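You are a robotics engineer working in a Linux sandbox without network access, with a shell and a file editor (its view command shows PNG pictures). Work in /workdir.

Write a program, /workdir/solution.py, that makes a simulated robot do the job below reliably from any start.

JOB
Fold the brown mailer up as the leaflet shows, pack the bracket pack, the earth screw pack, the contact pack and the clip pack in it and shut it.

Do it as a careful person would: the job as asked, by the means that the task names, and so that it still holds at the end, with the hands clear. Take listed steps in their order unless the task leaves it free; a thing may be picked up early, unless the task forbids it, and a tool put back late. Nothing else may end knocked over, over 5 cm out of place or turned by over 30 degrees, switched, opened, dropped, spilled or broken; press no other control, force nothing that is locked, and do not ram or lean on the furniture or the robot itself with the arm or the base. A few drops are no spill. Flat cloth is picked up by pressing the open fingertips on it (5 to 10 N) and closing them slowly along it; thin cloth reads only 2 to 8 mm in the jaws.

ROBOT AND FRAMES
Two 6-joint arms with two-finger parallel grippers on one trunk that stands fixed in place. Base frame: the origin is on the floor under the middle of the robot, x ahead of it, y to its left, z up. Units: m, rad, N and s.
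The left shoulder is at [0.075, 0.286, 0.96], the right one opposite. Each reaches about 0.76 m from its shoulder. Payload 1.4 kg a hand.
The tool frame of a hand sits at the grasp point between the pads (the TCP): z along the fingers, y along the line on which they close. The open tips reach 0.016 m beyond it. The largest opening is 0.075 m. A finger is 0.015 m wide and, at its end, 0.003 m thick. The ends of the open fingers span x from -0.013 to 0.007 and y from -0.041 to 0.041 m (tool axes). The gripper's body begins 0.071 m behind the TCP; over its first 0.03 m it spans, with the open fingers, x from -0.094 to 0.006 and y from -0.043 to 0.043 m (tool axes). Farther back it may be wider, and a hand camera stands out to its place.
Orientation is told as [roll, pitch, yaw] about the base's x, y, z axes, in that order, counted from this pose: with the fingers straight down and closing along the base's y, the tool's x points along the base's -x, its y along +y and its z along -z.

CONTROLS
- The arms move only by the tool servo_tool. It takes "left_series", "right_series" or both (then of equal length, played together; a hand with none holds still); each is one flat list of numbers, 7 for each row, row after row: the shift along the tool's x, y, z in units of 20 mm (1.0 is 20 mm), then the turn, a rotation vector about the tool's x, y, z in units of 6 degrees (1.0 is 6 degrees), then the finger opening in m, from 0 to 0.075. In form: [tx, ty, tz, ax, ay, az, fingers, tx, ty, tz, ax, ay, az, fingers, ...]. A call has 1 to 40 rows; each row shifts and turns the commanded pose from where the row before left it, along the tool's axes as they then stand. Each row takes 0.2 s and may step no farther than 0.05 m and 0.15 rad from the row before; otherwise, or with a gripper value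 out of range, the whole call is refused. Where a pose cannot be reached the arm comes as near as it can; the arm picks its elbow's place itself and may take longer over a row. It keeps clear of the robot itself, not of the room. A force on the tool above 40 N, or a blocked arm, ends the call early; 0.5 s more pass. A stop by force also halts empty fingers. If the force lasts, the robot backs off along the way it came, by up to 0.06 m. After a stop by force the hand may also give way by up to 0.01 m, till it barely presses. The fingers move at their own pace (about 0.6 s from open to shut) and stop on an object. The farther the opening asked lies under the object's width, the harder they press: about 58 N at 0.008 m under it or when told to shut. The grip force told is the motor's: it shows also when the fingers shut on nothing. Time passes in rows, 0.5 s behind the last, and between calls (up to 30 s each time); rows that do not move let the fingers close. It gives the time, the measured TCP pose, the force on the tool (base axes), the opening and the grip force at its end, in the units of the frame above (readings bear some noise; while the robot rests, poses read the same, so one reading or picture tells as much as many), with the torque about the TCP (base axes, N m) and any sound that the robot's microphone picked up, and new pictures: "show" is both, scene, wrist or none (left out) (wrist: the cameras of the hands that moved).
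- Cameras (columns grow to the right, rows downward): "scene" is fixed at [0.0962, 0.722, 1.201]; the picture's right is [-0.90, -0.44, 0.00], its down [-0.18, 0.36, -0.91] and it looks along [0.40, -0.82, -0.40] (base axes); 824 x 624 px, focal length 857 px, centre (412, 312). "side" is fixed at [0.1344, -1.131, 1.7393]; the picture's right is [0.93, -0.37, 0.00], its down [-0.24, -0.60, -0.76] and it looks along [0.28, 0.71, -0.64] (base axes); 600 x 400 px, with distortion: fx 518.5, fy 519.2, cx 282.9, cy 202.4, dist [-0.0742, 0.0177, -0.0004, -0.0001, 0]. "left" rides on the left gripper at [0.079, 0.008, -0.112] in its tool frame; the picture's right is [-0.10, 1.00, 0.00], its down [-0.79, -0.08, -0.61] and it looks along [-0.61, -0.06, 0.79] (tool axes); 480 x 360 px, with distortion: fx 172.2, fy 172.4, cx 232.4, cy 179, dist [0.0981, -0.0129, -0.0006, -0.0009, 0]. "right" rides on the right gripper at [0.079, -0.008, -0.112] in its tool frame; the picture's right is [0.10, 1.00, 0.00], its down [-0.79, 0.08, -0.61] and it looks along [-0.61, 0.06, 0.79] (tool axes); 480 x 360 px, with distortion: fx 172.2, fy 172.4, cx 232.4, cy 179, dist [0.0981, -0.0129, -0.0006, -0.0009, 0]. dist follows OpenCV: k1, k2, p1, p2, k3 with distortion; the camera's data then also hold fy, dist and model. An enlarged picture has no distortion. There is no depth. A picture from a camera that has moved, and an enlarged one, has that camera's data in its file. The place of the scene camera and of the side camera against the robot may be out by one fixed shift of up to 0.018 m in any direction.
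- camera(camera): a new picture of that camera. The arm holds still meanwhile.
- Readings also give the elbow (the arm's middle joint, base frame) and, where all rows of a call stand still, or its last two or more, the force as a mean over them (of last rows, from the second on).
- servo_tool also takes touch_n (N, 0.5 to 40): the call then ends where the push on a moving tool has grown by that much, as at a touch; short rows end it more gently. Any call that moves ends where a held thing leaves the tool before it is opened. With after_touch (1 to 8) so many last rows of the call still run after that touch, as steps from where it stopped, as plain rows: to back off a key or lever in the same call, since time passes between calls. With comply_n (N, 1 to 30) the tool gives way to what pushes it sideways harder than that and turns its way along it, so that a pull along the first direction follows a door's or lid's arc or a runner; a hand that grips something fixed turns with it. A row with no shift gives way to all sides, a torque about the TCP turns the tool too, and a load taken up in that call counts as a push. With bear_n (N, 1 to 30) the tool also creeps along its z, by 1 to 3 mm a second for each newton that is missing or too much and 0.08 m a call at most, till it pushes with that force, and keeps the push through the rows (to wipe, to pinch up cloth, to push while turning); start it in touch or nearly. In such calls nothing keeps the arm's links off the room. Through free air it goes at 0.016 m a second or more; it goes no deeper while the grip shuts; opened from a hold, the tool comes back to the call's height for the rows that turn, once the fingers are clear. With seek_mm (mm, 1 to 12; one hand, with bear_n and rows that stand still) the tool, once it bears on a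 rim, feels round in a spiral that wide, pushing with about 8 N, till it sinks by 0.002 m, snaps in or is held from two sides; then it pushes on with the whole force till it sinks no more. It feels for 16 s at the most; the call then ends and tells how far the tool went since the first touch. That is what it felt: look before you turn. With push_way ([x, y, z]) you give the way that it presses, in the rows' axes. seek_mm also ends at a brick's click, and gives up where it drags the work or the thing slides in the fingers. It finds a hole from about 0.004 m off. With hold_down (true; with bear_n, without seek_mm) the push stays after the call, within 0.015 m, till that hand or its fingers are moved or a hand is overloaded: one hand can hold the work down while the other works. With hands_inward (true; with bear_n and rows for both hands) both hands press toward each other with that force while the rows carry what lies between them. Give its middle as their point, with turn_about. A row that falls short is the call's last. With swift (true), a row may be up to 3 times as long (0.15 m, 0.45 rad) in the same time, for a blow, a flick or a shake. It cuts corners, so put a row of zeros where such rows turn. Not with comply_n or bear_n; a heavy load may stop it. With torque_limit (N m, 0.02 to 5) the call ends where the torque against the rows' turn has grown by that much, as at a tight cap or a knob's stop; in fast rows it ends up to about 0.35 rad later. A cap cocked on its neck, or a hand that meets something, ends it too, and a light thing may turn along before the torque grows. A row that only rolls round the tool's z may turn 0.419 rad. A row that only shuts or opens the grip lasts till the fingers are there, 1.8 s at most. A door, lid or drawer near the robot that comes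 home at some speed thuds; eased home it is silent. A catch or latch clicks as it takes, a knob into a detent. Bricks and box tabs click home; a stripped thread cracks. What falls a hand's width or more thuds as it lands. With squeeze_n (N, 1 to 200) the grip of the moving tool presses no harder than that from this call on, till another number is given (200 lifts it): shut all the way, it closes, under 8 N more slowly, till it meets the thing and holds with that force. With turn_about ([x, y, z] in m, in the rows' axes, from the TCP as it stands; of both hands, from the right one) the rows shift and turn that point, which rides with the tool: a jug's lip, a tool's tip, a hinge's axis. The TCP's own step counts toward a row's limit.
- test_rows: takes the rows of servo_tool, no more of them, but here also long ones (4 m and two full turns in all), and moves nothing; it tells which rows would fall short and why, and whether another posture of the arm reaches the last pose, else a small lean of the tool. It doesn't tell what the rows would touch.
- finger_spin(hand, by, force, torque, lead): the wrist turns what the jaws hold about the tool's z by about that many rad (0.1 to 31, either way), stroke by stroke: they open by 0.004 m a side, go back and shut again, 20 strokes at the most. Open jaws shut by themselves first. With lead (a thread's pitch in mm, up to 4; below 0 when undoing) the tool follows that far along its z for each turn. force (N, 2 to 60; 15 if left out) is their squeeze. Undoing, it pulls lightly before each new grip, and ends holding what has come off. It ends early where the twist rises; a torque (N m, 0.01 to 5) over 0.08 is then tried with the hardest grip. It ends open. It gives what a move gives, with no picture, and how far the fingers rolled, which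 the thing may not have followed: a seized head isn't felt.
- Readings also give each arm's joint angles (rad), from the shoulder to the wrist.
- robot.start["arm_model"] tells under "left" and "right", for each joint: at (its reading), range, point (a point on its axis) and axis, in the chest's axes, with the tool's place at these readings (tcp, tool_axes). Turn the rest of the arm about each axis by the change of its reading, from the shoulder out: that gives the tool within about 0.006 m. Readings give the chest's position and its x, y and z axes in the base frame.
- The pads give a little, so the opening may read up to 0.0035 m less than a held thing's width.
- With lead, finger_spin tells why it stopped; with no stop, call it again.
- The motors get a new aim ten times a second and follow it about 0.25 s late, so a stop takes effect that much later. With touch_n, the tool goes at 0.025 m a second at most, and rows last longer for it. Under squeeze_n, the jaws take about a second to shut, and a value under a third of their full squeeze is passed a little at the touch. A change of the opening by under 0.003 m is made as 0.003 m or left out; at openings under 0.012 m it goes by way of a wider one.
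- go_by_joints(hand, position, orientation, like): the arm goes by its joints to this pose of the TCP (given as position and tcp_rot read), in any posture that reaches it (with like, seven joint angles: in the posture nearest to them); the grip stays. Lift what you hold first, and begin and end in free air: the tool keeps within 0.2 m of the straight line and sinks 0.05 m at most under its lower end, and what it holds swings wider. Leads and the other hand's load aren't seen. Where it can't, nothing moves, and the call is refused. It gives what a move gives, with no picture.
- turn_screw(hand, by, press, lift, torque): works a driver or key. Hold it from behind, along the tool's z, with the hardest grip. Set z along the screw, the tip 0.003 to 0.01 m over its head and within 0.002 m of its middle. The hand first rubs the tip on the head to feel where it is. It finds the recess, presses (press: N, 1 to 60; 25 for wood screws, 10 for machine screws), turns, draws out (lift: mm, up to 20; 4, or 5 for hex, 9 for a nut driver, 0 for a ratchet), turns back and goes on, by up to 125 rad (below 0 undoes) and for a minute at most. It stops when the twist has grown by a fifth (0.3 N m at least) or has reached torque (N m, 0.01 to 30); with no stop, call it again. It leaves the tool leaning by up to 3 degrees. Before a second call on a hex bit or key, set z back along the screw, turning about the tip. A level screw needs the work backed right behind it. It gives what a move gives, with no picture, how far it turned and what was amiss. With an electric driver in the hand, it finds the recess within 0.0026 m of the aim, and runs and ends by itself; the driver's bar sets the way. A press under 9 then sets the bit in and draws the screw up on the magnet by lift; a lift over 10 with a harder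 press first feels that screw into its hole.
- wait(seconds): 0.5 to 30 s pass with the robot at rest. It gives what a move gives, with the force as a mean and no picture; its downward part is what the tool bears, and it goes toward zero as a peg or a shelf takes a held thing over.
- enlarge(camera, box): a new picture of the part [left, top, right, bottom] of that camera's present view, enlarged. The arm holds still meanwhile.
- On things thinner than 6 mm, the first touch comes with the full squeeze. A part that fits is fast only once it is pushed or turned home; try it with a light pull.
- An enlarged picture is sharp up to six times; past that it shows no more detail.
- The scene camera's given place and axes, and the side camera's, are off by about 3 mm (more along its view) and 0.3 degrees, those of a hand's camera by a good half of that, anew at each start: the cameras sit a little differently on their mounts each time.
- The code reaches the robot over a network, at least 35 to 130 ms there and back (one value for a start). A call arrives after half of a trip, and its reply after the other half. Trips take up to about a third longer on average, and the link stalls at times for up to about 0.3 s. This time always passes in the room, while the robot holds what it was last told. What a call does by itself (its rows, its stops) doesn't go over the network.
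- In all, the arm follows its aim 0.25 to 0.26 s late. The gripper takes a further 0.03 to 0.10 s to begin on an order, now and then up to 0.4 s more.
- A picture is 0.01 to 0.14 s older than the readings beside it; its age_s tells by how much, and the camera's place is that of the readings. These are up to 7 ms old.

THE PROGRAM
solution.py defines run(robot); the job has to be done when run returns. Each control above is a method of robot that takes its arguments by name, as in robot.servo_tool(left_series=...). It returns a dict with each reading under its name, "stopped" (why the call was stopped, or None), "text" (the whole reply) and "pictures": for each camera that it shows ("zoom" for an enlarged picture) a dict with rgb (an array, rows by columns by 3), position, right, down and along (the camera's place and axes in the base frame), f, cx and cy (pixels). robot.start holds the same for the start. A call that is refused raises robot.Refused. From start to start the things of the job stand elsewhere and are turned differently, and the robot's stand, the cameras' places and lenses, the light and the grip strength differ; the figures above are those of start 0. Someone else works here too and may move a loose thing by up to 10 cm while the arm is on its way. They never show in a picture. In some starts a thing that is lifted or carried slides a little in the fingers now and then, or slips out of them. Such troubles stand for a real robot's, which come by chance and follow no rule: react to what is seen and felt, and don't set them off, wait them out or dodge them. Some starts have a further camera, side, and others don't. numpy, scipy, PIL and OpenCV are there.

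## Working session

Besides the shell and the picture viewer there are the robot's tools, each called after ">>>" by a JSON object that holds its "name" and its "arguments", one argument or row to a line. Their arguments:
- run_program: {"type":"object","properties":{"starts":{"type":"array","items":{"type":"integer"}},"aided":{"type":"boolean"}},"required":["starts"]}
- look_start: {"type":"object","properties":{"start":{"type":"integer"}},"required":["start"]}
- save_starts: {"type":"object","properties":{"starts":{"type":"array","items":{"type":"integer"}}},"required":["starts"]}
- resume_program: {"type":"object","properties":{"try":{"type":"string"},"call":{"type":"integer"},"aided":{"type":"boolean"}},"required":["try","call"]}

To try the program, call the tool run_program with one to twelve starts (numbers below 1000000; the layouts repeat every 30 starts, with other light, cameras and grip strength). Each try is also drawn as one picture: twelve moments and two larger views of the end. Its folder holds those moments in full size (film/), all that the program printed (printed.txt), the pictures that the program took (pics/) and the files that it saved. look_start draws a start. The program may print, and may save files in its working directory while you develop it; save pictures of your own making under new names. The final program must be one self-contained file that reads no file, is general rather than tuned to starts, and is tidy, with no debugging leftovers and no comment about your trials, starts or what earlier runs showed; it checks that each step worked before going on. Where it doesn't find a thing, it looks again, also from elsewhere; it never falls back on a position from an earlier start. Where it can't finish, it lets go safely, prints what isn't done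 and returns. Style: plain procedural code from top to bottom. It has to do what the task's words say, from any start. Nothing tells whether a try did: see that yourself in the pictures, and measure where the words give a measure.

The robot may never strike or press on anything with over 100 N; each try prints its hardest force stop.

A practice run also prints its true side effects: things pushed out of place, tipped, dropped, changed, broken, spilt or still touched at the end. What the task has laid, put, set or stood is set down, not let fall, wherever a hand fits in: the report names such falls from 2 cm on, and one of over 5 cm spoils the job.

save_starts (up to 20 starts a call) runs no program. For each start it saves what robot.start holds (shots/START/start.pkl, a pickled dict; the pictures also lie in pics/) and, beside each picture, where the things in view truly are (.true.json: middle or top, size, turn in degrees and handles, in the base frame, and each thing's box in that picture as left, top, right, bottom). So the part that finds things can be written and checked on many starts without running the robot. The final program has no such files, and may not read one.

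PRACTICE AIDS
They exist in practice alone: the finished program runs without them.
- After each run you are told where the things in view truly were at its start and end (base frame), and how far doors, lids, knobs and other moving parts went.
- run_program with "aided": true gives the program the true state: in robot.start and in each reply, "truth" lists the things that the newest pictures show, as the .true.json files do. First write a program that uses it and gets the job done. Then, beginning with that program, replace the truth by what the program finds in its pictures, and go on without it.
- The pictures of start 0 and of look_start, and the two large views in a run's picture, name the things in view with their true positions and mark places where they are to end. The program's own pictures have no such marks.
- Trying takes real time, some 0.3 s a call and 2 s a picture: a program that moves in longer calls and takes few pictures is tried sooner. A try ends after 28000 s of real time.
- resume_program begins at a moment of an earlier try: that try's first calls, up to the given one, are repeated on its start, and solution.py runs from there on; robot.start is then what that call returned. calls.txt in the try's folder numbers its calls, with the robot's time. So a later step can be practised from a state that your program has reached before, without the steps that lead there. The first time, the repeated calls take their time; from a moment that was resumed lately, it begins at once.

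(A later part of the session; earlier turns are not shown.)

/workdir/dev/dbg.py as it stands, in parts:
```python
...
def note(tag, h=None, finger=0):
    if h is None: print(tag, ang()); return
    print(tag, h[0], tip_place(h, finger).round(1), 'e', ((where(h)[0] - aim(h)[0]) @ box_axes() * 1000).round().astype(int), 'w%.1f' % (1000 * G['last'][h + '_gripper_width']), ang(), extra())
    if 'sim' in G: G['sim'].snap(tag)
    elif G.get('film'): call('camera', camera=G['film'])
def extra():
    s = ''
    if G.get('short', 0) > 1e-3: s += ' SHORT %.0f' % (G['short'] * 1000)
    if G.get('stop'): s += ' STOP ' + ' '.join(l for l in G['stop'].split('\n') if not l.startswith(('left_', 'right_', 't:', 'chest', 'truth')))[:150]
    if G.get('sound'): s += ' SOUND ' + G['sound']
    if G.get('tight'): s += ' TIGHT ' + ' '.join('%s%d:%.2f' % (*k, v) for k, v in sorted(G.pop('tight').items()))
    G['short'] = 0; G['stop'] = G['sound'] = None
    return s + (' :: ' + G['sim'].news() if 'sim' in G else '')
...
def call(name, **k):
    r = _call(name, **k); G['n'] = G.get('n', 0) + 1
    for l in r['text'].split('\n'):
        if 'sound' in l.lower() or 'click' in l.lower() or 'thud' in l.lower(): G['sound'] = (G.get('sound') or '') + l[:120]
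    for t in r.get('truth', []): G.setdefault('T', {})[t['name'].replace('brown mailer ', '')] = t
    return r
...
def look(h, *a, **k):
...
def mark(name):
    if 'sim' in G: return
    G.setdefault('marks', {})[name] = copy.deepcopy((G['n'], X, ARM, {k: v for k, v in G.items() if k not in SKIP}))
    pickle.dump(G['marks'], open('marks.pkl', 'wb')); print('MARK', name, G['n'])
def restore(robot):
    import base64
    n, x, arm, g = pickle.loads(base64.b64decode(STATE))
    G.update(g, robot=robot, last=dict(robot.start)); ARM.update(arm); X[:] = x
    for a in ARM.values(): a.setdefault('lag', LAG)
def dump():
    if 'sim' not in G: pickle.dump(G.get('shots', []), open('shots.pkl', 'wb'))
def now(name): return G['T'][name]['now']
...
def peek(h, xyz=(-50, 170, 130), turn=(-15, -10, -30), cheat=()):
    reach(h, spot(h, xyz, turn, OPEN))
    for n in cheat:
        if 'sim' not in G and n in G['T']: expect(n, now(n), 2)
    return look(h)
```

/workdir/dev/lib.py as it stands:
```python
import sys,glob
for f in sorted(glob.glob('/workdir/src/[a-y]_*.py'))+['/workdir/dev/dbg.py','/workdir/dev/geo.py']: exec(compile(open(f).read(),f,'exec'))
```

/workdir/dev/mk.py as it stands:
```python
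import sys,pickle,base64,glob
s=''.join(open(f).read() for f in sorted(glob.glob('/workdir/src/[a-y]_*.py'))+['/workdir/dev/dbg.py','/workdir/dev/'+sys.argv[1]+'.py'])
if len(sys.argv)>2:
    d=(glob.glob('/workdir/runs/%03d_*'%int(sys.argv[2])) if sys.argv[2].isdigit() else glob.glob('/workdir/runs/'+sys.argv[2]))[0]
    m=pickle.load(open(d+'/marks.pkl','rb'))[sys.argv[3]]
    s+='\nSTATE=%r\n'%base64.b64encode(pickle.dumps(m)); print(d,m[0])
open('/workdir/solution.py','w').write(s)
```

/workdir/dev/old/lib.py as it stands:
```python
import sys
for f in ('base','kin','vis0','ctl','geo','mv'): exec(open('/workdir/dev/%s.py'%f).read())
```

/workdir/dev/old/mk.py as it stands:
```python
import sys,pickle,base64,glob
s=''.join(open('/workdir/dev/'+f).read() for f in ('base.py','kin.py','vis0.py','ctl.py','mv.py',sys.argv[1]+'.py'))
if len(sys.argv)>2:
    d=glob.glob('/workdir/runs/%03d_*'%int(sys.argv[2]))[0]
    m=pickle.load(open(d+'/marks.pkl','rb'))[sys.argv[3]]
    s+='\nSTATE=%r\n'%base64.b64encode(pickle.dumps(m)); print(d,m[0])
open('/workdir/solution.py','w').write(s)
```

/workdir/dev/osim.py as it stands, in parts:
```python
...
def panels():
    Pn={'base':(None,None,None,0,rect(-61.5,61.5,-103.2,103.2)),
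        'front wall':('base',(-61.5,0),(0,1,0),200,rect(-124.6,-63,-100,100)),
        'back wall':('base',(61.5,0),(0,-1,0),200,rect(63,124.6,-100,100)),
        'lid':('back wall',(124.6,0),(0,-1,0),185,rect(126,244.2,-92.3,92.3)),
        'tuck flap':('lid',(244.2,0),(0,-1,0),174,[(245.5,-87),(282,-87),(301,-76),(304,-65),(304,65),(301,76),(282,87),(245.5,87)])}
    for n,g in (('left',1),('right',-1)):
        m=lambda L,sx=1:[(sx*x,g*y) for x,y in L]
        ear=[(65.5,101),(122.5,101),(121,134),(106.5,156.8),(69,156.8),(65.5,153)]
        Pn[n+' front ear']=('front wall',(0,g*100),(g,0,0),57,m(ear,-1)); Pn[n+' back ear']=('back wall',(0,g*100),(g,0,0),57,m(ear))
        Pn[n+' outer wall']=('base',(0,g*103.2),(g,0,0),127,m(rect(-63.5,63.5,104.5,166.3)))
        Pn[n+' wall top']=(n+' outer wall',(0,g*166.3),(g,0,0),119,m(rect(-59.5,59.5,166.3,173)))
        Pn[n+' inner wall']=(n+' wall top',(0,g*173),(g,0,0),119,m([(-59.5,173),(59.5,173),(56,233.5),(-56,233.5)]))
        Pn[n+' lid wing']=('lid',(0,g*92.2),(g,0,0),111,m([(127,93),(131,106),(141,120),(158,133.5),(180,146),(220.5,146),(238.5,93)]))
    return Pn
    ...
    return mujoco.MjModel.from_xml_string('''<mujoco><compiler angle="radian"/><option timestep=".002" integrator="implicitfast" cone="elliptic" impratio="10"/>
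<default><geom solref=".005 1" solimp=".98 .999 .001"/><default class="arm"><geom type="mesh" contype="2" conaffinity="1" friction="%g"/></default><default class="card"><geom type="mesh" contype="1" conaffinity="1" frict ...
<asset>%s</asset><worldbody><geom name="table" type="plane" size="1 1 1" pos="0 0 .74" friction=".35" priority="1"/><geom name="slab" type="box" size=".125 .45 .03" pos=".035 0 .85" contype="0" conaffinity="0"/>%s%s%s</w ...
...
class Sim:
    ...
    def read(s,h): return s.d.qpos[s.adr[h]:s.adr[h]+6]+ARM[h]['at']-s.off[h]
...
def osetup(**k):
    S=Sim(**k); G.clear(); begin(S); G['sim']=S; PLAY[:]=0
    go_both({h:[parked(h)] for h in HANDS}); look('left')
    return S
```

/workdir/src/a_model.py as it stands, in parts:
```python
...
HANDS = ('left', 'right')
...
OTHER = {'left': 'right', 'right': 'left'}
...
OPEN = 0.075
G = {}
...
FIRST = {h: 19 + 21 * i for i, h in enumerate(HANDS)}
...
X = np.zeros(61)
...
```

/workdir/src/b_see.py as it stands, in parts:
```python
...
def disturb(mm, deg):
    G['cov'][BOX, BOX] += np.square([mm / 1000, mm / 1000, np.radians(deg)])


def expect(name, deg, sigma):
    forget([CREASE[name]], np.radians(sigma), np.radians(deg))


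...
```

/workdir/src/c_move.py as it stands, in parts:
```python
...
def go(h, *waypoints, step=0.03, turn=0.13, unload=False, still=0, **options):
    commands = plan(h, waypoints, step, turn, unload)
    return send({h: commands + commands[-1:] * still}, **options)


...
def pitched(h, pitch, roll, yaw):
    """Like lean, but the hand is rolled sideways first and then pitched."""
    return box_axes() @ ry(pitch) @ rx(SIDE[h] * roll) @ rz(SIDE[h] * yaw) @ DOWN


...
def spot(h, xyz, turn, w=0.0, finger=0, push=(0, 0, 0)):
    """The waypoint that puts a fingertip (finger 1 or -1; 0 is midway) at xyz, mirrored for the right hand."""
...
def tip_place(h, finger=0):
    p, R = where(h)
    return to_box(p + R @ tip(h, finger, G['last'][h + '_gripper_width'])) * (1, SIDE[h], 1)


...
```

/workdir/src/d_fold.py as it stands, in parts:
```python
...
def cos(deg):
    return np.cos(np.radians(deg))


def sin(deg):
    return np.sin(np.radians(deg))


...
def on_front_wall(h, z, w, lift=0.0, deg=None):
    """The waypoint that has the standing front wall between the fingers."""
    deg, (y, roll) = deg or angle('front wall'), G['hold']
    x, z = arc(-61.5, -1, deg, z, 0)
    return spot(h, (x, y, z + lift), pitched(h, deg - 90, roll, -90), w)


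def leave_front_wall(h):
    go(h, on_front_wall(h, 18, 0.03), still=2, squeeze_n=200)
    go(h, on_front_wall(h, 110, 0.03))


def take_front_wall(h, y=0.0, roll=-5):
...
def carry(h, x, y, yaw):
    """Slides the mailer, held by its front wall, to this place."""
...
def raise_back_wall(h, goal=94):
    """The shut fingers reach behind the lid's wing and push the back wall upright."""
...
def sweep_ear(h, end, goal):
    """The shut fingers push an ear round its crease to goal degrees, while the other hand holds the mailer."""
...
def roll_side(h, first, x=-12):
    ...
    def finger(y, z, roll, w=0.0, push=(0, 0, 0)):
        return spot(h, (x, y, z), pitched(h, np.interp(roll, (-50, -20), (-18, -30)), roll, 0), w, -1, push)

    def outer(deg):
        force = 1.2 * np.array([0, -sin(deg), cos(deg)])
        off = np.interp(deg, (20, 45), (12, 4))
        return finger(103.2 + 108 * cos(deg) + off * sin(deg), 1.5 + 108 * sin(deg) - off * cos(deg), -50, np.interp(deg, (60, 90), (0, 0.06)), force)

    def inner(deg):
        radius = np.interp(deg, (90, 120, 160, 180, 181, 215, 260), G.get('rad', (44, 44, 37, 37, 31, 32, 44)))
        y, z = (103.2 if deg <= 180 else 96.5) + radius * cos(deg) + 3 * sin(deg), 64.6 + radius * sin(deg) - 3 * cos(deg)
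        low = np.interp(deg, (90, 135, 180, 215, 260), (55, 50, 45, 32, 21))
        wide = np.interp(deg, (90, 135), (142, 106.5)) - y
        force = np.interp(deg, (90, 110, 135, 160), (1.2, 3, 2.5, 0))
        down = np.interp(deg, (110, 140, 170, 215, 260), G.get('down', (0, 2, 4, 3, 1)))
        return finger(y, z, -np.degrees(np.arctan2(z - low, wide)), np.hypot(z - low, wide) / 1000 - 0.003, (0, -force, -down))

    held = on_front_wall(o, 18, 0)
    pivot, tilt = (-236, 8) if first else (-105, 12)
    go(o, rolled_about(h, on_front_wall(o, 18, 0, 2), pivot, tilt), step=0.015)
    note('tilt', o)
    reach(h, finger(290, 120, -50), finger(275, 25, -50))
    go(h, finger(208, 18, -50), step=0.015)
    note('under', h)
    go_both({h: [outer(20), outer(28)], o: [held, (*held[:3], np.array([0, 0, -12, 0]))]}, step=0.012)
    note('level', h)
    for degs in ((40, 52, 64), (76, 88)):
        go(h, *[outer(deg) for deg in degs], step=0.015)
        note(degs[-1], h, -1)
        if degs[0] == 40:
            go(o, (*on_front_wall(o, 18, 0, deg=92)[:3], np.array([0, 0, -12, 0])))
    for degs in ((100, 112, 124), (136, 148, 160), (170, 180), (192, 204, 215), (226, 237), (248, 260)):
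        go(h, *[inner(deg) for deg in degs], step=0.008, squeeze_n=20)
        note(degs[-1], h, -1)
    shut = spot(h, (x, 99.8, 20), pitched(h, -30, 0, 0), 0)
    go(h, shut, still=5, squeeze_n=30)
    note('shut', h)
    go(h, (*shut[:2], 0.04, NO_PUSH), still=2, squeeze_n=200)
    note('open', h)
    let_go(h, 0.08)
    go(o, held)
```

```bash
cd /workdir; grep -v "^follow\|^36\|^84\|^118\|^13" runs/035_start20/printed.txt | head -34 | cut -c1-150
```

```text
 look#0 l True 0.79 moved [ 0.2  0.3 -0.3] fwa=84/? bwa=79/? li=7/? lfea=-0/-4 rfea=0/-4
behind l [96.9 61.9 75.9] e [-3 -3  4] w0.0 bwa=78 li=8 rfea=-4 | 393 -18 1 a21 t0  TIGHT l3:0.50
push l [20.6 70.5 43.6] e [ 1  4 -1] w0.0 bwa=138 lbea=-3 li=7 rfea=-4 | 393 -18 1 a21 t0 
done l [121.1 209.8 166.7] e [12 -1 -4] w0.0 fwa=82 lbea=-16 rbea=-16 rfea=-4 | 392 -18 1 a21 t0 
 look#1 l True 0.72 moved [ 0.3 -0.6  0.2] fwa=84/? bwa=90/? li=6/? lfea=-0/-4 rfea=-0/-4
MARK flat 193
grip r [-63.6  45.3  20.1] e [ 0  0 -1] w2.3 bwa=89 fwa=84 lfea=-4 li=7 rbea=-16 rfea=-4 | 391 -19 1 a21 t0 
 look#2 l True 0.81 moved [-0.5 -0.6  0. ] fwa=84/83 bwa=87/88 li=8/? lfea=-0/-4 rfea=-0/-4 rbea=-0/-16
behind l [ 89.1 135.8  26. ] e [ 5 -4 -6] w0.0 bwa=89 fwa=82 lbea=-11 rfea=-4 | 413 -3 2 a-1 t1 
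done l [ 34.3 136.3  64.4] e [ 4  2 -4] w0.0 fwa=82 lbea=78 lfea=-4 rfea=-4 | 417 -4 2 a-2 t1 
 look#3 l True 0.94 moved [-8.1 -0.4 -0.2] fwa=84/82 bwa=73/75 li=7/? lfea=-0/-4 lbea=78/? rfea=-0/-4 rbea=-0/-16
behind l [-82.6 142.6  35.7] e [ 4  3 -3] w0.0 bwa=75 fwa=82 lbea=78 lfea=-4 rfea=-4 | 417 -3 2 a-1 t1 
done l [-29.  137.   74.5] e [ 4  3 -4] w0.0 fwa=82 lbea=78 lfea=89 rfea=-4 | 421 -6 2 a-2 t1 
 look#4 l True 0.95 moved [-8.1  0.4  0.1] fwa=84/82 bwa=73/75 li=7/? lfea=89/89 lbea=78/? rfea=-0/-4 rbea=-0/-16
push l [ 56.5 116.7 131.3] e [  1  -5 -10] w0.0 bwa=92 fwa=84 lbea=78 lfea=89 llwi=5 li=9 rfea=-4 | 421 -5 4 a-2 t2 
done l [ 64.4 223.5 163.4] e [ 5 -7 -8] w0.0 bwa=90 fwa=82 lfea=89 li=8 rbea=-16 rfea=-4 | 421 -4 2 a-2 t1 
 look#5 l True 0.93 moved [ 1.6 -0.7  0.4] fwa=84/82 bwa=88/90 li=8/? lfea=89/89 lbea=78/? rfea=-0/-4 rbea=-0/-16
 look#6 r True 0.84 moved [ 0.7  1.  -1.6] fwa=84/? bwa=89/? li=8/? lfea=89/89 lbea=78/78 rfea=-0/-4
 look#7 l True 0.85 moved [ 0.8 -0.9 -0.3] fwa=84/? bwa=89/? li=9/? lfea=89/89 lbea=78/78 rfea=-0/-4
grip l [-63.3  46.8  19. ] e [ 0  2 -2] w2.1 bwa=89 fwa=83 lbea=78 lfea=89 rfea=-4 | 418 -7 1 a-4 t0 
 look#8 r True 0.81 moved [8.7 1.1 0.4] fwa=84/83 bwa=88/88 li=9/? lfea=89/89 lbea=78/78 rfea=-0/-4
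behind r [ 98.  150.2  40.6] e [ 13 -10   8] w0.0 fwa=83 lbea=78 lfea=89 rbea=-25 | 419 -5 0 a-3 t0 
done r [ 36.  136.   70.6] e [ 6 -2  2] w0.0 fwa=83 lbea=78 lfea=89 rbea=31 rfea=-4 | 423 0 0 a-2 t0 
 look#9 r True 0.89 moved [-11.1  -3.5  -0.3] fwa=84/83 bwa=83/84 li=9/? lfea=89/89 lbea=78/78 rfea=-0/-4 rbea=30/?
behind r [-92.1 141.5  35.7] e [-5 -1 -3] w0.0 bwa=84 fwa=83 lbea=78 lfea=89 rfea=-4 | 424 -1 0 a-2 t0 
done r [-28.  134.9  79.1] e [ 5 -1  1] w0.0 fwa=83 lbea=78 lfea=89 rbea=31 rfea=84 | 426 -1 0 a-2 t0 
 look#10 r True 0.94 moved [-4.  -0.1  0.1] fwa=84/83 bwa=83/84 li=9/? lfea=89/89 lbea=78/78 rfea=84/84 rbea=30/?
push r [ 52.4 122.5 138.8] e [-1 -1 -2] w0.0 bwa=92 fwa=85 lbea=78 lfea=89 li=9 rbea=31 rfea=84 rlwi=5 | 426 -1 3 a-2 t2 
done r [ 64.4 226.7 174.6] e [4 4 3] w0.0 bwa=90 fwa=83 lbea=78 lfea=89 li=8 rfea=84 | 427 -1 1 a-2 t0 
 look#11 r True 0.93 moved [2.  0.5 0.3] fwa=84/83 bwa=89/90 li=10/? lfea=89/89 lbea=78/78 rfea=84/84 rbea=30/?
MARK ears 272
tilt l [-59.9  55.   46.1] e [ 4  5 -3] w2.3 fwa=75 lbea=78 lfea=89 lowa=3 rbea=31 rfea=84 | 425 0 25 a-4 t10 
under r [-13.5 212.7  17.5] e [-2 -4 -2] w0.0 bwa=87 fwa=75 lbea=78 lfea=89 lowa=4 rbea=31 rfea=84 | 423 2 25 a-4 t10 
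level r [-15.9 203.1  43.7] e [-4  1 -1] w0.0 fwa=86 lbea=78 lfea=89 rbea=36 rfea=84 riwa=11 rowa=20 rwto=12 | 418 -5 2 a-4 t2 
```

```bash
cd /workdir; python - <<'EOF'
s=open('dev/osim.py').read()
s=s.replace("ear=[(65.5,101),(122.5,101),","ear=[(65.5,103),(122.8,103),")
s=s.replace('''conaffinity="1" friction="%g"/></default><default class="card">''','''conaffinity="1" friction="%g"/></default><default class="card">''')
open('dev/osim.py','w').write(s)
s=open('src/d_fold.py').read()
i=s.index('    def inner(deg):'); j=s.index('    held = on_front_wall(o, 18, 0)\n    pivot')
s=s[:i]+'''    def inner(deg):
        radius = np.interp(deg, (90, 130, 180, 181, 225, 260), G.get('rad', (36, 37, 46, 39.5, 46, 48)))
        y, z = (103.2 if deg <= 180 else 96.5) + radius * cos(deg) + 3 * sin(deg), 64.6 + radius * sin(deg) - 3 * cos(deg)
        low = np.interp(deg, (90, 135, 180, 225, 260), (55, 50, 42, 24, 16))
        wide = np.interp(deg, (90, 135, 225, 260), (142, 116, 116, 112)) - y
        force = np.interp(deg, (90, 110, 240), (1.2, 3.2, 2.5)) * np.array([0, -sin(deg), cos(deg)])
        drag = np.interp(deg, (120, 150, 220, 250), (0, 1, 1, 0)) * G.get('drag', 1.5) * np.array([0, cos(deg), sin(deg)])
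        return finger(y, z, -np.degrees(np.arctan2(z - low, wide)), min(OPEN, np.hypot(z - low, wide) / 1000 - 0.003), force + drag)

'''+s[j:]
s=s.replace('''        return finger(103.2 + 108 * cos(deg) + off * sin(deg), 1.5 + 108 * sin(deg) - off * cos(deg), -50,''','''        radius = np.interp(deg, (45, 80), (108, 100))
        return finger(103.2 + radius * cos(deg) + off * sin(deg), 1.5 + radius * sin(deg) - off * cos(deg), -50,''')
open('src/d_fold.py','w').write(s)
EOF
cat > /tmp/t2.py <<'EOF'
exec(open('/workdir/dev/lib.py').read()); exec(open('/workdir/dev/osim.py').read())
import io,contextlib,multiprocessing as mp
def one(a):
    wall,mu,g,err=a
    F={'front wall':84,'back wall':wall,'lid':0}
    for h in HANDS: F[h+' front ear']=86; F[h+' back ear']=81
    out=io.StringIO()
    with contextlib.redirect_stdout(out):
        S=osetup(box=(.415,0,0),mu=mu,folds=F); G.update(g)
        take_front_wall('right',45,-25); look('left'); X[FIRST['left']+6:FIRST['left']+9]=np.array(err)/1000
        roll_side('left',True)
    import re
    L=out.getvalue().split('\n'); g=lambda t:' '.join(re.findall(r'(?:bwa|lwto|liwa|lbea|lfea|lowa)=(\d+)',[l for l in L if l.startswith(t)][0]))
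    return a,g('160'),g('180'),g('215'),g('260'),g('shut')
print('bwa lbea lfea liwa lowa lwto')
with mp.Pool(2) as p:
    for x in p.imap(one,eval(sys.argv[1])): print(*x,sep=' | ')
EOF
time python /tmp/t2.py "[(w,1.,{},e) for w in (86,92) for e in ((0,0,0),(0,4,0),(0,-4,0),(0,0,4),(0,0,-4))]"
```

```text
bwa lbea lfea liwa lowa lwto
(86, 1.0, {}, (0, 0, 0)) | 77 96 90 14 90 48 | 77 97 90 37 90 55 | 78 94 92 77 90 47 | 80 89 90 111 89 46 | 83 90 90 124 90 56
(86, 1.0, {}, (0, 4, 0)) | 77 96 90 15 90 50 | 77 98 90 39 90 55 | 78 94 92 78 90 47 | 80 89 90 111 89 45 | 82 90 90 124 90 56
(86, 1.0, {}, (0, -4, 0)) | 77 96 90 14 90 47 | 77 97 90 36 90 55 | 78 95 93 77 91 47 | 80 89 90 110 89 46 | 82 90 89 124 90 57
(86, 1.0, {}, (0, 0, 4)) | 77 97 90 16 90 54 | 78 98 90 38 90 56 | 78 94 93 80 90 48 | 80 89 90 111 89 48 | 83 90 90 124 90 56
(86, 1.0, {}, (0, 0, -4)) | 76 95 90 14 90 43 | 77 97 90 31 90 54 | 77 95 90 74 90 46 | 79 89 90 110 89 43 | 82 90 89 125 90 55
(92, 1.0, {}, (0, 0, 0)) | 82 92 90 13 90 51 | 83 93 90 26 90 65 | 83 93 90 64 90 67 | 84 90 90 102 89 70 | 84 90 90 110 90 70
(92, 1.0, {}, (0, 4, 0)) | 82 92 90 13 90 52 | 83 93 90 27 90 65 | 83 93 90 64 90 67 | 84 90 90 101 89 70 | 84 90 90 111 90 70
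(92, 1.0, {}, (0, -4, 0)) | 83 92 90 13 90 49 | 83 92 90 24 90 65 | 83 93 90 64 90 68 | 84 90 90 103 89 71 | 85 90 90 110 90 71
(92, 1.0, {}, (0, 0, 4)) | 83 92 90 12 90 57 | 83 93 90 26 90 67 | 83 92 90 66 90 68 | 84 90 90 103 89 71 | 85 90 90 110 90 71
(92, 1.0, {}, (0, 0, -4)) | 82 91 90 13 90 44 | 83 92 90 18 90 65 | 83 93 90 58 90 69 | 84 90 90 99 89 71 | 84 90 90 110 90 70
real	0m16.173s
user	0m31.590s
sys	0m0.122s
```

```bash
cd /workdir/dev; cat > e23.py <<'EOF'
def run(robot):
    restore(robot); G['min']=1.5
    for h in HANDS: expect(h+' back ear',-15,3); expect(h+' front ear',-4,2)
    for h in HANDS:
        o=OTHER[h]
        take_front_wall(o,45,-25)
        if h=='left': carry(o,.415,0,0)
        disturb(3,1.5); expect('back wall',86,4); peek(h)
        sweep_ear(h,'back',155); disturb(2,1); expect('back wall',75,6); peek(h,cheat=[h+' back ear'])
        sweep_ear(h,'front',135); disturb(2,1); peek(h,cheat=[h+' front ear'])
        raise_back_wall(h); expect('back wall',88,4); disturb(2,1); peek(h)
        if h=='left': leave_front_wall(o); disturb(2,1); peek(o); peek(h)
    mark('ears'); dump()
    G['film']='scene'
    roll_side(h,True)
    G['film']=None
    call('wait',seconds=2); note('side')
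    mark('side_'+h); dump()
EOF
python mk.py e23 35 flat
```

```text
/workdir/runs/035_start20 193
```

>>> {"name": "resume_program", "arguments": {
  "try": "035_start20",
  "call": 193,
  "aided": true
}}

```text
start 20: the program ran to its end; ended at 492 s after 107 calls; force stops 0; side effects: so box front is still touched; picture: runs/036_start20/film.png
truly, at the start (base frame, m): brown mailer middle [0.391, 0.021, 0.741], turned -93.0 degrees; bracket pack middle [0.426, 0.355, 0.752], turned -137.0 degrees; brown mailer inside top [0.395, 0.021, 0.743], turned -93.0 degrees; earth screw pack middle [0.582, 0.207, 0.749], turned -159.0 degrees; contact pack middle [0.422, -0.367, 0.75], turned -88.0 degrees; clip pack middle [0.504, -0.269, 0.749], turned 121.0 degrees; brown mailer left front ear middle [0.306, 0.153, 0.741], turned to -0.0 degrees (shut 90.0, open 0.0); brown mailer front wall middle [0.298, 0.026, 0.741], turned to 0.0 degrees (shut 90.0, open 0.0); brown mailer left outer wall middle [0.398, 0.156, 0.741], turned to 0.0 degrees (shut 90.0, open 0.0); brown mailer right front ear middle [0.293, -0.101, 0.741], turned to -0.0 degrees (shut 90.0, open 0.0); brown mailer left wall top middle [0.399, 0.191, 0.741], turned to 0.0 degrees (shut 90.0, open 0.0); brown mailer right outer wall middle [0.384, -0.113, 0.741], turned to 0.0 degrees (shut 90.0, open 0.0); brown mailer right wall top middle [0.383, -0.148, 0.741], turned to 0.0 degrees (shut 90.0, open 0.0); brown mailer left inner wall middle [0.401, 0.225, 0.741], turned to 0.0 degrees (shut 90.0, open 0.0); brown mailer right inner wall middle [0.381, -0.182, 0.741], turned to 0.0 degrees (shut 90.0, open 0.0); brown mailer left back ear middle [0.489, 0.144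, 0.741], turned to 0.0 degrees (shut 90.0, open 0.0)
truly, at the end (base frame, m): brown mailer middle [0.414, -0.006, 0.742], turned -97.0 degrees; bracket pack middle [0.426, 0.355, 0.752], turned -137.0 degrees; brown mailer inside top [0.418, -0.006, 0.743], turned -97.0 degrees; earth screw pack middle [0.58, 0.215, 0.749], turned -172.0 degrees; contact pack middle [0.422, -0.367, 0.75], turned -88.0 degrees; clip pack middle [0.507, -0.272, 0.749], turned 115.0 degrees; brown mailer left front ear middle [0.39, 0.1, 0.775], turned to 85.5 degrees (shut 90.0, open 0.0); brown mailer front wall middle [0.35, 0.002, 0.773], turned to 83.7 degrees (shut 90.0, open 0.0); brown mailer right inner wall middle [0.4, -0.122, 0.813], turned to 60.1 degrees (shut 90.0, open 0.0); brown mailer right front ear middle [0.364, -0.104, 0.775], turned to 81.8 degrees (shut 90.0, open 0.0); brown mailer right wall top middle [0.397, -0.148, 0.794], turned to 38.3 degrees (shut 90.0, open 0.0); brown mailer right outer wall middle [0.399, -0.128, 0.766], turned to 50.5 degrees (shut 90.0, open 0.0); brown mailer left outer wall middle [0.431, 0.128, 0.742], turned to 0.4 degrees (shut 90.0, open 0.0); brown mailer left back ear middle [0.464, 0.093, 0.774], turned to 80.4 degrees (shut 90.0, open 0.0); brown mailer right back ear middle [0.438, -0.112, 0.774], turned to 83.5 degrees (shut 90.0, open 0.0); brown mailer right lid wing middle [0.462, -0.128, 0.865], turned to 1.0 degrees (shut 90.0, open 0.0)
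truly, parts that move: brown mailer left front ear turns from 90 (shut) to 0 (open) degrees: -0 at the start, -4.3 to 149.5 on the way, 85.5 at the end; brown mailer front wall turns from 90 (shut) to 0 (open) degrees: 0 at the start, 0 to 92.2 on the way, 83.7 at the end; brown mailer left outer wall turns from 90 (shut) to 0 (open) degrees: 0 at the start, 0 to 3.6 on the way, 0.4 at the end; brown mailer right front ear turns from 90 (shut) to 0 (open) degrees: -0 at the start, -4.3 to 139.3 on the way, 81.8 at the end; brown mailer left wall top turns from 90 (shut) to 0 (open) degrees: 0 at the start, 0 to 1.4 on the way, 1.3 at the end; brown mailer right outer wall turns from 90 (shut) to 0 (open) degrees: 0 at the start, 0 to 90.4 on the way, 50.5 at the end; brown mailer right wall top turns from 90 (shut) to 0 (open) degrees: 0 at the start, -0.4 to 69.5 on the way, 38.3 at the end; brown mailer left inner wall turns from 90 (shut) to 0 (open) degrees: 0 at the start, 0 to 0 on the way, 0 at the end
llow r [-31.9  76.4  39.4] e [ 1 -1  1] w0.0 fwa=83 lbea=80 lfea=86 rbea=83 rfea=138 | 424 -3 0 a-4 t0 
follow r [-32.2  75.9  39.3] e [1 0 1] w0.0 fwa=83 lbea=80 lfea=86 rbea=83 rfea=139 | 424 -3 0 a-4 t0 
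done r [-29.7 134.3  78.9] e [3 0 0] w0.0 fwa=83 lbea=80 lfea=86 rbea=83 rfea=80 | 424 -3 0 a-5 t0 
 look#8 r True 0.93 moved [-3.8 -0.3 -0.1] fwa=84/83 bwa=74/73 li=7/? lfea=85/86 lbea=81/80 rfea=80/80 rbea=83/?
push r [ 58.  123.7 138.4] e [ 2 -2 -3] w0.0 bwa=92 fwa=84 lbea=80 lfea=86 li=8 rbea=83 rfea=80 rlwi=3 | 424 -4 1 a-5 t1 
done r [ 62.4 228.7 171.7] e [2 2 0] w0.0 bwa=91 fwa=83 lbea=80 lfea=86 li=8 rfea=80 | 424 -4 0 a-5 t0 
 look#9 r True 0.93 moved [2.2 0.1 0.3] fwa=84/83 bwa=91/91 li=7/? lfea=85/86 lbea=81/80 rfea=80/80 rbea=83/?
MARK ears 269
tilt l [-56.3  53.9  48.2] e [ 6  4 -1] w2.3 fwa=73 lbea=80 lfea=86 lowa=3 rbea=83 rfea=80 | 425 -1 27 a-7 t11 
under r [-15.6 211.9  17. ] e [-4 -3 -2] w0.0 fwa=73 lbea=80 lfea=86 lowa=4 rbea=83 rfea=80 | 421 1 26 a-7 t11 
level r [-16.3 203.4  44. ] e [-4  1 -1] w0.0 fwa=84 lbea=80 lfea=86 rbea=83 rfea=80 riwa=8 rowa=24 rwto=8 | 412 -3 1 a-7 t0 
64 r [-14.5 151.   96.2] e [-2  1  1] w8.1 fwa=84 lbea=80 lfea=86 rbea=85 rfea=84 riwa=7 rowa=59 rwto=8 | 412 -3 1 a-7 t0 
88 r [-14.6 109.7 104.9] e [-2  1  1] w56.3 fwa=92 lbea=80 lfea=86 rbea=88 rfea=89 riwa=6 rowa=83 rwto=7 | 412 -3 1 a-7 t0 
124 r [-14.8  85.1  99.7] e [-3  0  0] w56.3 fwa=92 lbea=80 lfea=86 rbea=90 rfea=90 riwa=12 rowa=90 rwto=19 | 412 -3 0 a-7 t0 
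160 r [-16.   60.8  86. ] e [-3  4  1] w60.5 fwa=92 lbea=80 lfea=86 rbea=90 rfea=90 riwa=12 rowa=90 rwto=57 | 413 -2 0 a-6 t0 
180 r [-16.5  54.8  70.4] e [-4  3 -1] w60.6 fwa=92 lbea=80 lfea=86 rbea=90 rfea=90 riwa=28 rlwi=3 rowa=90 rwto=66 | 413 -2 0 a-6 t0 
215 r [-12.6  56.9  41.5] e [ 0  2 -3] w55.3 fwa=91 lbea=80 lfea=86 rbea=90 rfea=90 riwa=65 rowa=90 rwto=69 | 413 -2 0 a-6 t0 
237 r [-14.   71.7  24.4] e [-2 -3 -5] w43.7 fwa=91 lbea=80 lfea=86 rbea=90 rfea=90 riwa=89 rowa=90 rwto=69 | 413 -2 0 a-6 t0 
260 r [-13.8  86.7  16.7] e [-1 -6 -3] w32.2 fwa=91 lbea=80 lfea=86 rbea=90 rfea=90 riwa=106 rowa=90 rwto=70 | 413 -2 0 a-6 t0 
shut r [-12.9  96.5  19.1] e [-2  4 -3] w8.8 fwa=91 lbea=80 lfea=86 rbea=90 rfea=90 riwa=111 rowa=90 rwto=69 | 413 -2 0 a-6 t0 
open r [-12.5  96.3  19.3] e [-1  3 -3] w39.9 fwa=91 lbea=80 lfea=86 rbea=90 rfea=90 riwa=100 rowa=89 rwto=63 | 413 -2 0 a-6 t0 
side fwa=84 lbea=80 lfea=86 rbea=84 rfea=82 riwa=60 rowa=50 rwto=38 | 414 -6 1 a-7 t0
MARK side_right 300
```

```bash
cd /workdir; grep -v "^follow\|^36\|^84\|^118\|^13" runs/036_start20/printed.txt | head -30 | cut -c1-150
```

```text
grip r [-63.5  46.1  18.7] e [ 0 -1 -3] w2.3 bwa=89 fwa=84 lfea=-4 li=7 rbea=-16 rfea=-4 | 391 -18 1 a21 t0 
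 look#0 l True 0.93 moved [-6.7 -3.8 -0.2] fwa=84/80 bwa=86/88 li=7/? lfea=-4/-4 lbea=-16/? rfea=-4/-4 rbea=-15/-16
behind l [ 98.3 127.2  24.8] e [ 4 -6 -7] w0.0 bwa=88 fwa=80 lbea=-16 rfea=-4 | 418 1 4 a-1 t3 
32 l [ 45.  139.2  18.9] e [-1  1 -9] w0.0 fwa=80 lbea=37 lfea=-4 rfea=-4 | 417 1 3 a0 t3 
92 l [ 23.2 101.9  26.6] e [-1 -2 -6] w0.0 bwa=87 fwa=80 lbea=95 lfea=-4 rfea=-4 | 418 0 3 a-1 t3 
done l [ 34.3 134.6  64.6] e [ 4  0 -5] w0.0 fwa=79 lbea=81 lfea=-4 rfea=-4 | 422 0 4 a-2 t3 
 look#1 l True 0.95 moved [-8.6 -1.2  0.2] fwa=84/79 bwa=73/75 li=7/? lfea=-4/-4 lbea=81/? rfea=-4/-4 rbea=-15/-16
behind l [-86.7 141.5  35.8] e [ 3  3 -3] w0.0 bwa=75 fwa=79 lbea=81 lfea=-4 rfea=-4 | 422 1 4 a-1 t3 
32 l [-48.2 136.4  36.7] e [1 0 0] w0.0 bwa=75 fwa=79 lbea=81 lfea=34 rfea=-4 | 427 -3 4 a-3 t3 
80 l [-26.9 108.8  39.5] e [ 0 -4  1] w0.0 bwa=75 fwa=79 lbea=81 lfea=77 rfea=-4 | 427 -3 4 a-3 t2 
115 l [-27.9  88.6  38.2] e [-2  0 -1] w0.0 bwa=75 fwa=79 lbea=81 lfea=115 rfea=-4 | 427 -3 4 a-3 t2 
done l [-29.9 137.9  73.5] e [ 3  4 -5] w0.0 fwa=79 lbea=81 lfea=86 rfea=-4 | 426 -2 4 a-2 t2 
 look#2 l True 0.95 moved [-7.7  0.9  0. ] fwa=84/79 bwa=73/75 li=6/? lfea=86/86 lbea=81/? rfea=-4/-4 rbea=-15/-16
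push l [ 58.8 115.5 131.4] e [  2  -6 -10] w0.0 bwa=92 fwa=81 lbea=81 lfea=86 llwi=5 li=9 rfea=-4 | 426 -1 6 a-2 t0 
done l [ 67.3 224.6 163.8] e [ 8 -5 -8] w0.0 bwa=89 fwa=79 lfea=86 rbea=-16 rfea=-4 | 426 -1 4 a-2 t2 
 look#3 l True 0.94 moved [ 2.7 -0.7  0.2] fwa=84/79 bwa=88/89 li=7/? lfea=86/86 lbea=81/? rfea=-4/-4 rbea=-15/?
 look#4 r True 0.89 moved [-0.7  1.  -1.3] fwa=84/? bwa=88/? li=7/? lfea=85/86 lbea=81/81 rfea=-4/-4 rbea=-16/?
 look#5 l True 0.90 moved [ 0.8 -0.8 -0.1] fwa=84/? bwa=88/? li=7/? lfea=85/86 lbea=81/81 rfea=-4/-4 rbea=-16/?
grip l [-64.   45.3  18. ] e [ 0  0 -3] w2.1 bwa=86 fwa=83 lbea=80 lfea=86 rfea=-4 | 421 -5 1 a-6 t0 
 look#6 r True 0.89 moved [17.4  2.3  0.3] fwa=84/83 bwa=86/86 li=7/? lfea=85/86 lbea=81/80 rfea=-4/-4 rbea=-16/?
behind r [ 99.6 132.8  39.4] e [ 4 -1  8] w0.0 fwa=83 lbea=80 lfea=86 rbea=-15 | 421 -5 1 a-6 t0 
32 r [ 37.5 138.8  20.9] e [-9 -2 -7] w0.0 fwa=83 lbea=80 lfea=86 rbea=44 rfea=-4 | 421 -5 1 a-6 t0 
92 r [ 14.1 101.4  27.7] e [-10   3  -4] w0.0 fwa=83 lbea=80 lfea=86 rbea=93 rfea=-4 | 422 -5 1 a-5 t0 
done r [ 34.8 135.8  69.7] e [ 4 -1  0] w0.0 fwa=83 lbea=80 lfea=86 rbea=83 rfea=-4 | 423 -4 0 a-5 t0 
 look#7 r True 0.92 moved [-3.1 -0.5  0.3] fwa=84/83 bwa=74/73 li=7/? lfea=85/86 lbea=81/80 rfea=-4/-4 rbea=83/?
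behind r [-92.7 138.3  34.4] e [-3  0 -4] w0.0 bwa=73 fwa=83 lbea=80 lfea=86 rfea=-4 | 423 -4 0 a-5 t0 
32 r [-48.3 133.6  39.8] e [1 3 3] w0.0 fwa=83 lbea=80 lfea=86 rbea=83 rfea=35 | 424 -3 0 a-4 t0 
80 r [-26.3 111.8  42.4] e [1 1 3] w0.0 fwa=83 lbea=80 lfea=86 rbea=83 rfea=74 | 424 -3 0 a-4 t0 
115 r [-23.7  91.2  41.5] e [ 3 -3  3] w0.0 fwa=83 lbea=80 lfea=86 rbea=83 rfea=106 | 424 -3 1 a-4 t0 
done r [-29.7 134.3  78.9] e [3 0 0] w0.0 fwa=83 lbea=80 lfea=86 rbea=83 rfea=80 | 424 -3 0 a-5 t0 
```

```bash
cd /workdir; sed -i "s/on_front_wall(o, 18, 0, deg=92)/on_front_wall(o, 18, 0, deg=G.get('fw', 88))/" src/d_fold.py; python /tmp/t2.py "[(97,1.,dict(fw=f,rad=r),(0,0,0)) for f in (84,88,92) for r in ((36, 37, 46, 39.5, 46, 48),(29,29,34,27.5,32,42))]"
```

```text
bwa lbea lfea liwa lowa lwto
(97, 1.0, {'fw': 84, 'rad': (36, 37, 46, 39.5, 46, 48)}, (0, 0, 0)) | 85 90 90 12 90 50 | 85 90 91 16 90 72 | 85 90 91 52 89 80 | 85 90 90 93 89 81 | 86 90 90 96 89 86
(97, 1.0, {'fw': 84, 'rad': (29, 29, 34, 27.5, 32, 42)}, (0, 0, 0)) | 85 90 90 12 90 44 | 85 90 90 13 90 67 | 85 89 90 42 89 79 | 85 89 89 77 88 82 | 86 89 89 90 89 91
(97, 1.0, {'fw': 88, 'rad': (36, 37, 46, 39.5, 46, 48)}, (0, 0, 0)) | 85 90 90 12 90 51 | 85 90 90 12 90 77 | 86 90 90 36 90 94 | 87 90 90 79 89 94 | 87 89 90 87 89 94
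(97, 1.0, {'fw': 88, 'rad': (29, 29, 34, 27.5, 32, 42)}, (0, 0, 0)) | 85 90 90 12 90 45 | 85 90 90 12 90 69 | 86 90 90 24 90 93 | 87 90 90 63 89 95 | 87 90 90 85 89 95
(97, 1.0, {'fw': 92, 'rad': (36, 37, 46, 39.5, 46, 48)}, (0, 0, 0)) | 85 90 90 12 90 52 | 85 90 90 22 90 69 | 85 90 90 60 90 70 | 85 90 90 101 89 73 | 85 90 90 107 90 74
(97, 1.0, {'fw': 92, 'rad': (29, 29, 34, 27.5, 32, 42)}, (0, 0, 0)) | 85 90 90 12 90 45 | 85 90 90 13 90 67 | 85 90 90 21 90 72 | 85 89 90 83 88 75 | 86 90 90 92 89 88
```

```bash
cd /workdir; sed -i "s/G.get('fw', 88)/G.get('fw', 87)/; s/G.get('rad', (36, 37, 46, 39.5, 46, 48))/G.get('rad', (34, 35, 42, 35.5, 41, 46))/" src/d_fold.py; cd dev; cat > e24.py <<'EOF'
def run(robot):
    restore(robot); G['min']=1.5
    h,o='right','left'
    roll_side(h,True)
    call('wait',seconds=2); note('side')
    for n,a in (('outer wall',90),('wall top',90),('inner wall',90),('front ear',90),('back ear',90)): expect(h+' '+n,a,1)
    expect('back wall',89,2); disturb(3,1.5); peek(h)
    leave_front_wall(o); disturb(2,1); expect('front wall',88,3); peek(o); peek(h); note('left')
    mark('side_'+h); dump()
EOF
python mk.py e24 36 ears
```

```text
/workdir/runs/036_start20 269
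```

>>> {"name": "resume_program", "arguments": {
  "try": "036_start20",
  "call": 269,
  "aided": true
}}

```text
start 20: the program ran to its end; ended at 500 s after 26 calls; force stops 0; side effects: none; picture: runs/037_start20/film.png
truly, at the start (base frame, m): brown mailer middle [0.391, 0.021, 0.741], turned -93.0 degrees; bracket pack middle [0.426, 0.355, 0.752], turned -137.0 degrees; brown mailer inside top [0.395, 0.021, 0.743], turned -93.0 degrees; earth screw pack middle [0.582, 0.207, 0.749], turned -159.0 degrees; contact pack middle [0.422, -0.367, 0.75], turned -88.0 degrees; clip pack middle [0.504, -0.269, 0.749], turned 121.0 degrees; brown mailer left front ear middle [0.306, 0.153, 0.741], turned to -0.0 degrees (shut 90.0, open 0.0); brown mailer front wall middle [0.298, 0.026, 0.741], turned to 0.0 degrees (shut 90.0, open 0.0); brown mailer left outer wall middle [0.398, 0.156, 0.741], turned to 0.0 degrees (shut 90.0, open 0.0); brown mailer right front ear middle [0.293, -0.101, 0.741], turned to -0.0 degrees (shut 90.0, open 0.0); brown mailer left wall top middle [0.399, 0.191, 0.741], turned to 0.0 degrees (shut 90.0, open 0.0); brown mailer right outer wall middle [0.384, -0.113, 0.741], turned to 0.0 degrees (shut 90.0, open 0.0); brown mailer right wall top middle [0.383, -0.148, 0.741], turned to 0.0 degrees (shut 90.0, open 0.0); brown mailer left inner wall middle [0.401, 0.225, 0.741], turned to 0.0 degrees (shut 90.0, open 0.0); brown mailer right inner wall middle [0.381, -0.182, 0.741], turned to 0.0 degrees (shut 90.0, open 0.0); brown mailer left back ear middle [0.489, 0.144, 0.741], turned to 0.0 degrees (shut 90.0, open 0.0)
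truly, at the end (base frame, m): brown mailer middle [0.415, -0.006, 0.741], turned -98.0 degrees; bracket pack middle [0.426, 0.355, 0.752], turned -137.0 degrees; brown mailer inside top [0.419, -0.006, 0.743], turned -98.0 degrees; earth screw pack middle [0.58, 0.215, 0.749], turned -172.0 degrees; contact pack middle [0.422, -0.367, 0.75], turned -88.0 degrees; clip pack middle [0.507, -0.272, 0.749], turned 115.0 degrees; brown mailer right inner wall middle [0.399, -0.123, 0.816], turned to 35.5 degrees (shut 90.0, open 0.0); brown mailer right wall top middle [0.396, -0.147, 0.793], turned to 55.1 degrees (shut 90.0, open 0.0); brown mailer left front ear middle [0.391, 0.101, 0.775], turned to 85.5 degrees (shut 90.0, open 0.0); brown mailer right front ear middle [0.363, -0.104, 0.775], turned to 81.1 degrees (shut 90.0, open 0.0); brown mailer left lid wing middle [0.493, 0.1, 0.865], turned to 1.3 degrees (shut 90.0, open 0.0); brown mailer right lid wing middle [0.462, -0.128, 0.865], turned to 1.5 degrees (shut 90.0, open 0.0); brown mailer right outer wall middle [0.398, -0.128, 0.766], turned to 49.6 degrees (shut 90.0, open 0.0); brown mailer left wall top middle [0.437, 0.163, 0.742], turned to 1.2 degrees (shut 90.0, open 0.0); brown mailer left inner wall middle [0.442, 0.197, 0.744], turned to 1.1 degrees (shut 90.0, open 0.0); brown mailer left outer wall middle [0.433, 0.128, 0.742], turned to 0.6 degrees (shut 90.0, open 0.0)
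truly, parts that move: brown mailer left front ear turns from 90 (shut) to 0 (open) degrees: -0 at the start, -4.3 to 149.5 on the way, 85.5 at the end; brown mailer front wall turns from 90 (shut) to 0 (open) degrees: 0 at the start, 0 to 87.6 on the way, 83.1 at the end; brown mailer left outer wall turns from 90 (shut) to 0 (open) degrees: 0 at the start, 0 to 3.6 on the way, 0.6 at the end; brown mailer right front ear turns from 90 (shut) to 0 (open) degrees: -0 at the start, -4.3 to 139.3 on the way, 81.1 at the end; brown mailer left wall top turns from 90 (shut) to 0 (open) degrees: 0 at the start, 0 to 1.4 on the way, 1.2 at the end; brown mailer right outer wall turns from 90 (shut) to 0 (open) degrees: 0 at the start, 0 to 90.4 on the way, 49.6 at the end; brown mailer right wall top turns from 90 (shut) to 0 (open) degrees: 0 at the start, -0.4 to 98.9 on the way, 55.1 at the end; brown mailer left inner wall turns from 90 (shut) to 0 (open) degrees: 0 at the start, 0 to 1.1 on the way, 1.1 at the end
tilt l [-55.9  53.7  48.1] e [ 7  4 -2] w2.3 fwa=73 lbea=80 lfea=86 lowa=3 rbea=83 rfea=80 | 426 -2 27 a-7 t11 
under r [-15.2 212.3  17.1] e [-3 -3 -2] w0.0 fwa=74 lbea=80 lfea=86 lowa=4 rbea=83 rfea=80 | 422 1 25 a-7 t11 
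level r [-15.9 203.6  43.8] e [-4  0 -1] w0.0 fwa=84 lbea=80 lfea=86 rbea=83 rfea=80 riwa=8 rowa=23 rwto=8 | 412 -3 1 a-6 t0 
64 r [-14.2 151.   95.9] e [-2  1  0] w8.1 fwa=84 lbea=80 lfea=86 rbea=85 rfea=84 riwa=7 rowa=59 rwto=8 | 412 -3 1 a-7 t0 
88 r [-13.9 110.2 104.6] e [-1  1  1] w56.3 fwa=87 lbea=80 lfea=86 rbea=88 rfea=89 riwa=6 rowa=83 rwto=7 | 412 -3 1 a-7 t0 
124 r [-12.8  87.4  97.9] e [-1 -1  0] w53.3 fwa=88 lbea=80 lfea=86 rbea=90 rfea=90 riwa=12 rowa=90 rwto=17 | 412 -3 0 a-7 t0 
160 r [-14.5  65.5  85.3] e [-2  2  1] w56.3 fwa=87 lbea=80 lfea=86 rbea=90 rfea=90 riwa=12 rowa=90 rwto=56 | 413 -2 0 a-6 t0 
180 r [-15.9  58.6  69. ] e [-3  3 -2] w56.6 fwa=87 lbea=80 lfea=86 rbea=90 rfea=90 riwa=12 rlwi=2 rowa=90 rwto=83 | 413 -2 0 a-6 t0 
215 r [-15.8  62.   42.7] e [-4  0 -4] w53.7 fwa=88 lbea=80 lfea=86 rbea=90 rfea=90 riwa=34 rowa=90 rwto=99 | 413 -2 0 a-6 t0 
237 r [-14.9  73.3  28.6] e [-3 -3 -4] w42.3 fwa=88 lbea=80 lfea=86 rbea=90 rfea=90 riwa=58 rowa=90 rwto=99 | 413 -2 1 a-6 t0 
260 r [-13.3  77.9  25.3] e [-1  4  2] w31.3 fwa=88 lbea=80 lfea=86 rbea=90 rfea=90 riwa=63 rowa=89 rwto=98 | 413 -2 0 a-6 t0 
shut r [-14.2  90.4  24.6] e [-2  9  3] w21.8 fwa=88 lbea=80 lfea=86 rbea=89 rfea=90 riwa=73 rowa=89 rwto=91 | 413 -2 1 a-6 t0 
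open r [-13.3  94.2  22.4] e [-1  5  0] w39.9 fwa=88 lbea=80 lfea=86 rbea=89 rfea=90 riwa=66 rowa=89 rwto=94 | 413 -2 1 a-6 t0 
side fwa=83 lbea=80 lfea=86 rbea=83 rfea=81 riwa=36 rowa=50 rwto=55 | 415 -5 1 a-8 t0
 look#0 r True 0.60 moved [15.4 10.2  0.4] fwa=84/83 bwa=92/? li=8/? lfea=85/86 lbea=81/80 rfea=90/81 rbea=90/? rowa=90/50 rwto=90/55 riwa=90/36
 look#1 l True 0.77 moved [ -0.2 -10.5  -0.3] fwa=83/? bwa=91/? li=8/? lfea=85/86 lbea=81/? rfea=90/81 rbea=90/? rowa=90/50 rwto=90/55 riwa=90/36
 look#2 r True 0.54 moved [ 1.5 -1.8 -1.5] fwa=83/? bwa=91/? li=8/? lfea=85/86 lbea=81/? rfea=90/81 rbea=90/? rowa=90/50 rwto=90/55 riwa=90/36
left lfea=86 rfea=81 riwa=36 rowa=50 rwto=55 | 415 -6 0 a-8 t0
MARK side_right 295
```

```bash
cd /workdir; python - <<'EOF'
s=open('src/d_fold.py').read()
s=s.replace("(226, 237), (248, 260))","(226, 237), (248,))")
s=s.replace("    shut = spot(h, (x, 99.8, 20), pitched(h, -30, 0, 0), 0)\n","    if G.get('early'): return\n    shut = spot(h, (x, 99.8, 20), pitched(h, -30, 0, 0), 0)\n")
open('src/d_fold.py','w').write(s)
EOF
cd dev; cat > e24.py <<'EOF'
def st(tag,h='right'):
    print(tag, tip_place(h).round(1), 'w%.1f'%(1000*G['last'][h+'_gripper_width']), 'F',G['last'][h+'_contact_force'], *['%s %.1f'%(n,now(h+' '+n)) for n in ('outer wall','wall top','inner wall')], extra())
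def run(robot):
    restore(robot); G['min']=1.5; G['early']=1
    h,o='right','left'
    roll_side(h,True); mark('rolled'); x=-12
    P=lambda y,z,roll,w,down=0: spot(h,(x,y,z),pitched(h,-30,roll,0),w,0,(0,0,-down))
    go(h,P(93,14,0,.028),step=.006); st('low')
    go(h,P(95,16,8,.024),step=.006); st('rolled')
    for w in (.018,.012,0):
        go(h,P(99.8-w*400,18,8,w),still=2,squeeze_n=60); st('pinch')
    go(h,P(99.8,18,0,0),still=2); st('straight')
    go(h,P(99.8,16,0,0,10),still=2); st('down')
    for n in (20,10,6):
        go(h,P(99.8,14,0,0,12),still=4,squeeze_n=n); st('light %d'%n)
    for w in (.013,.02,.04):
        go(h,P(99.8,14,0,w,3),still=2,squeeze_n=60); st('open')
    call('wait',seconds=2); st('end')
    mark('side_'+h); dump()
EOF
python mk.py e24 36 ears
```

```text
/workdir/runs/036_start20 269
```

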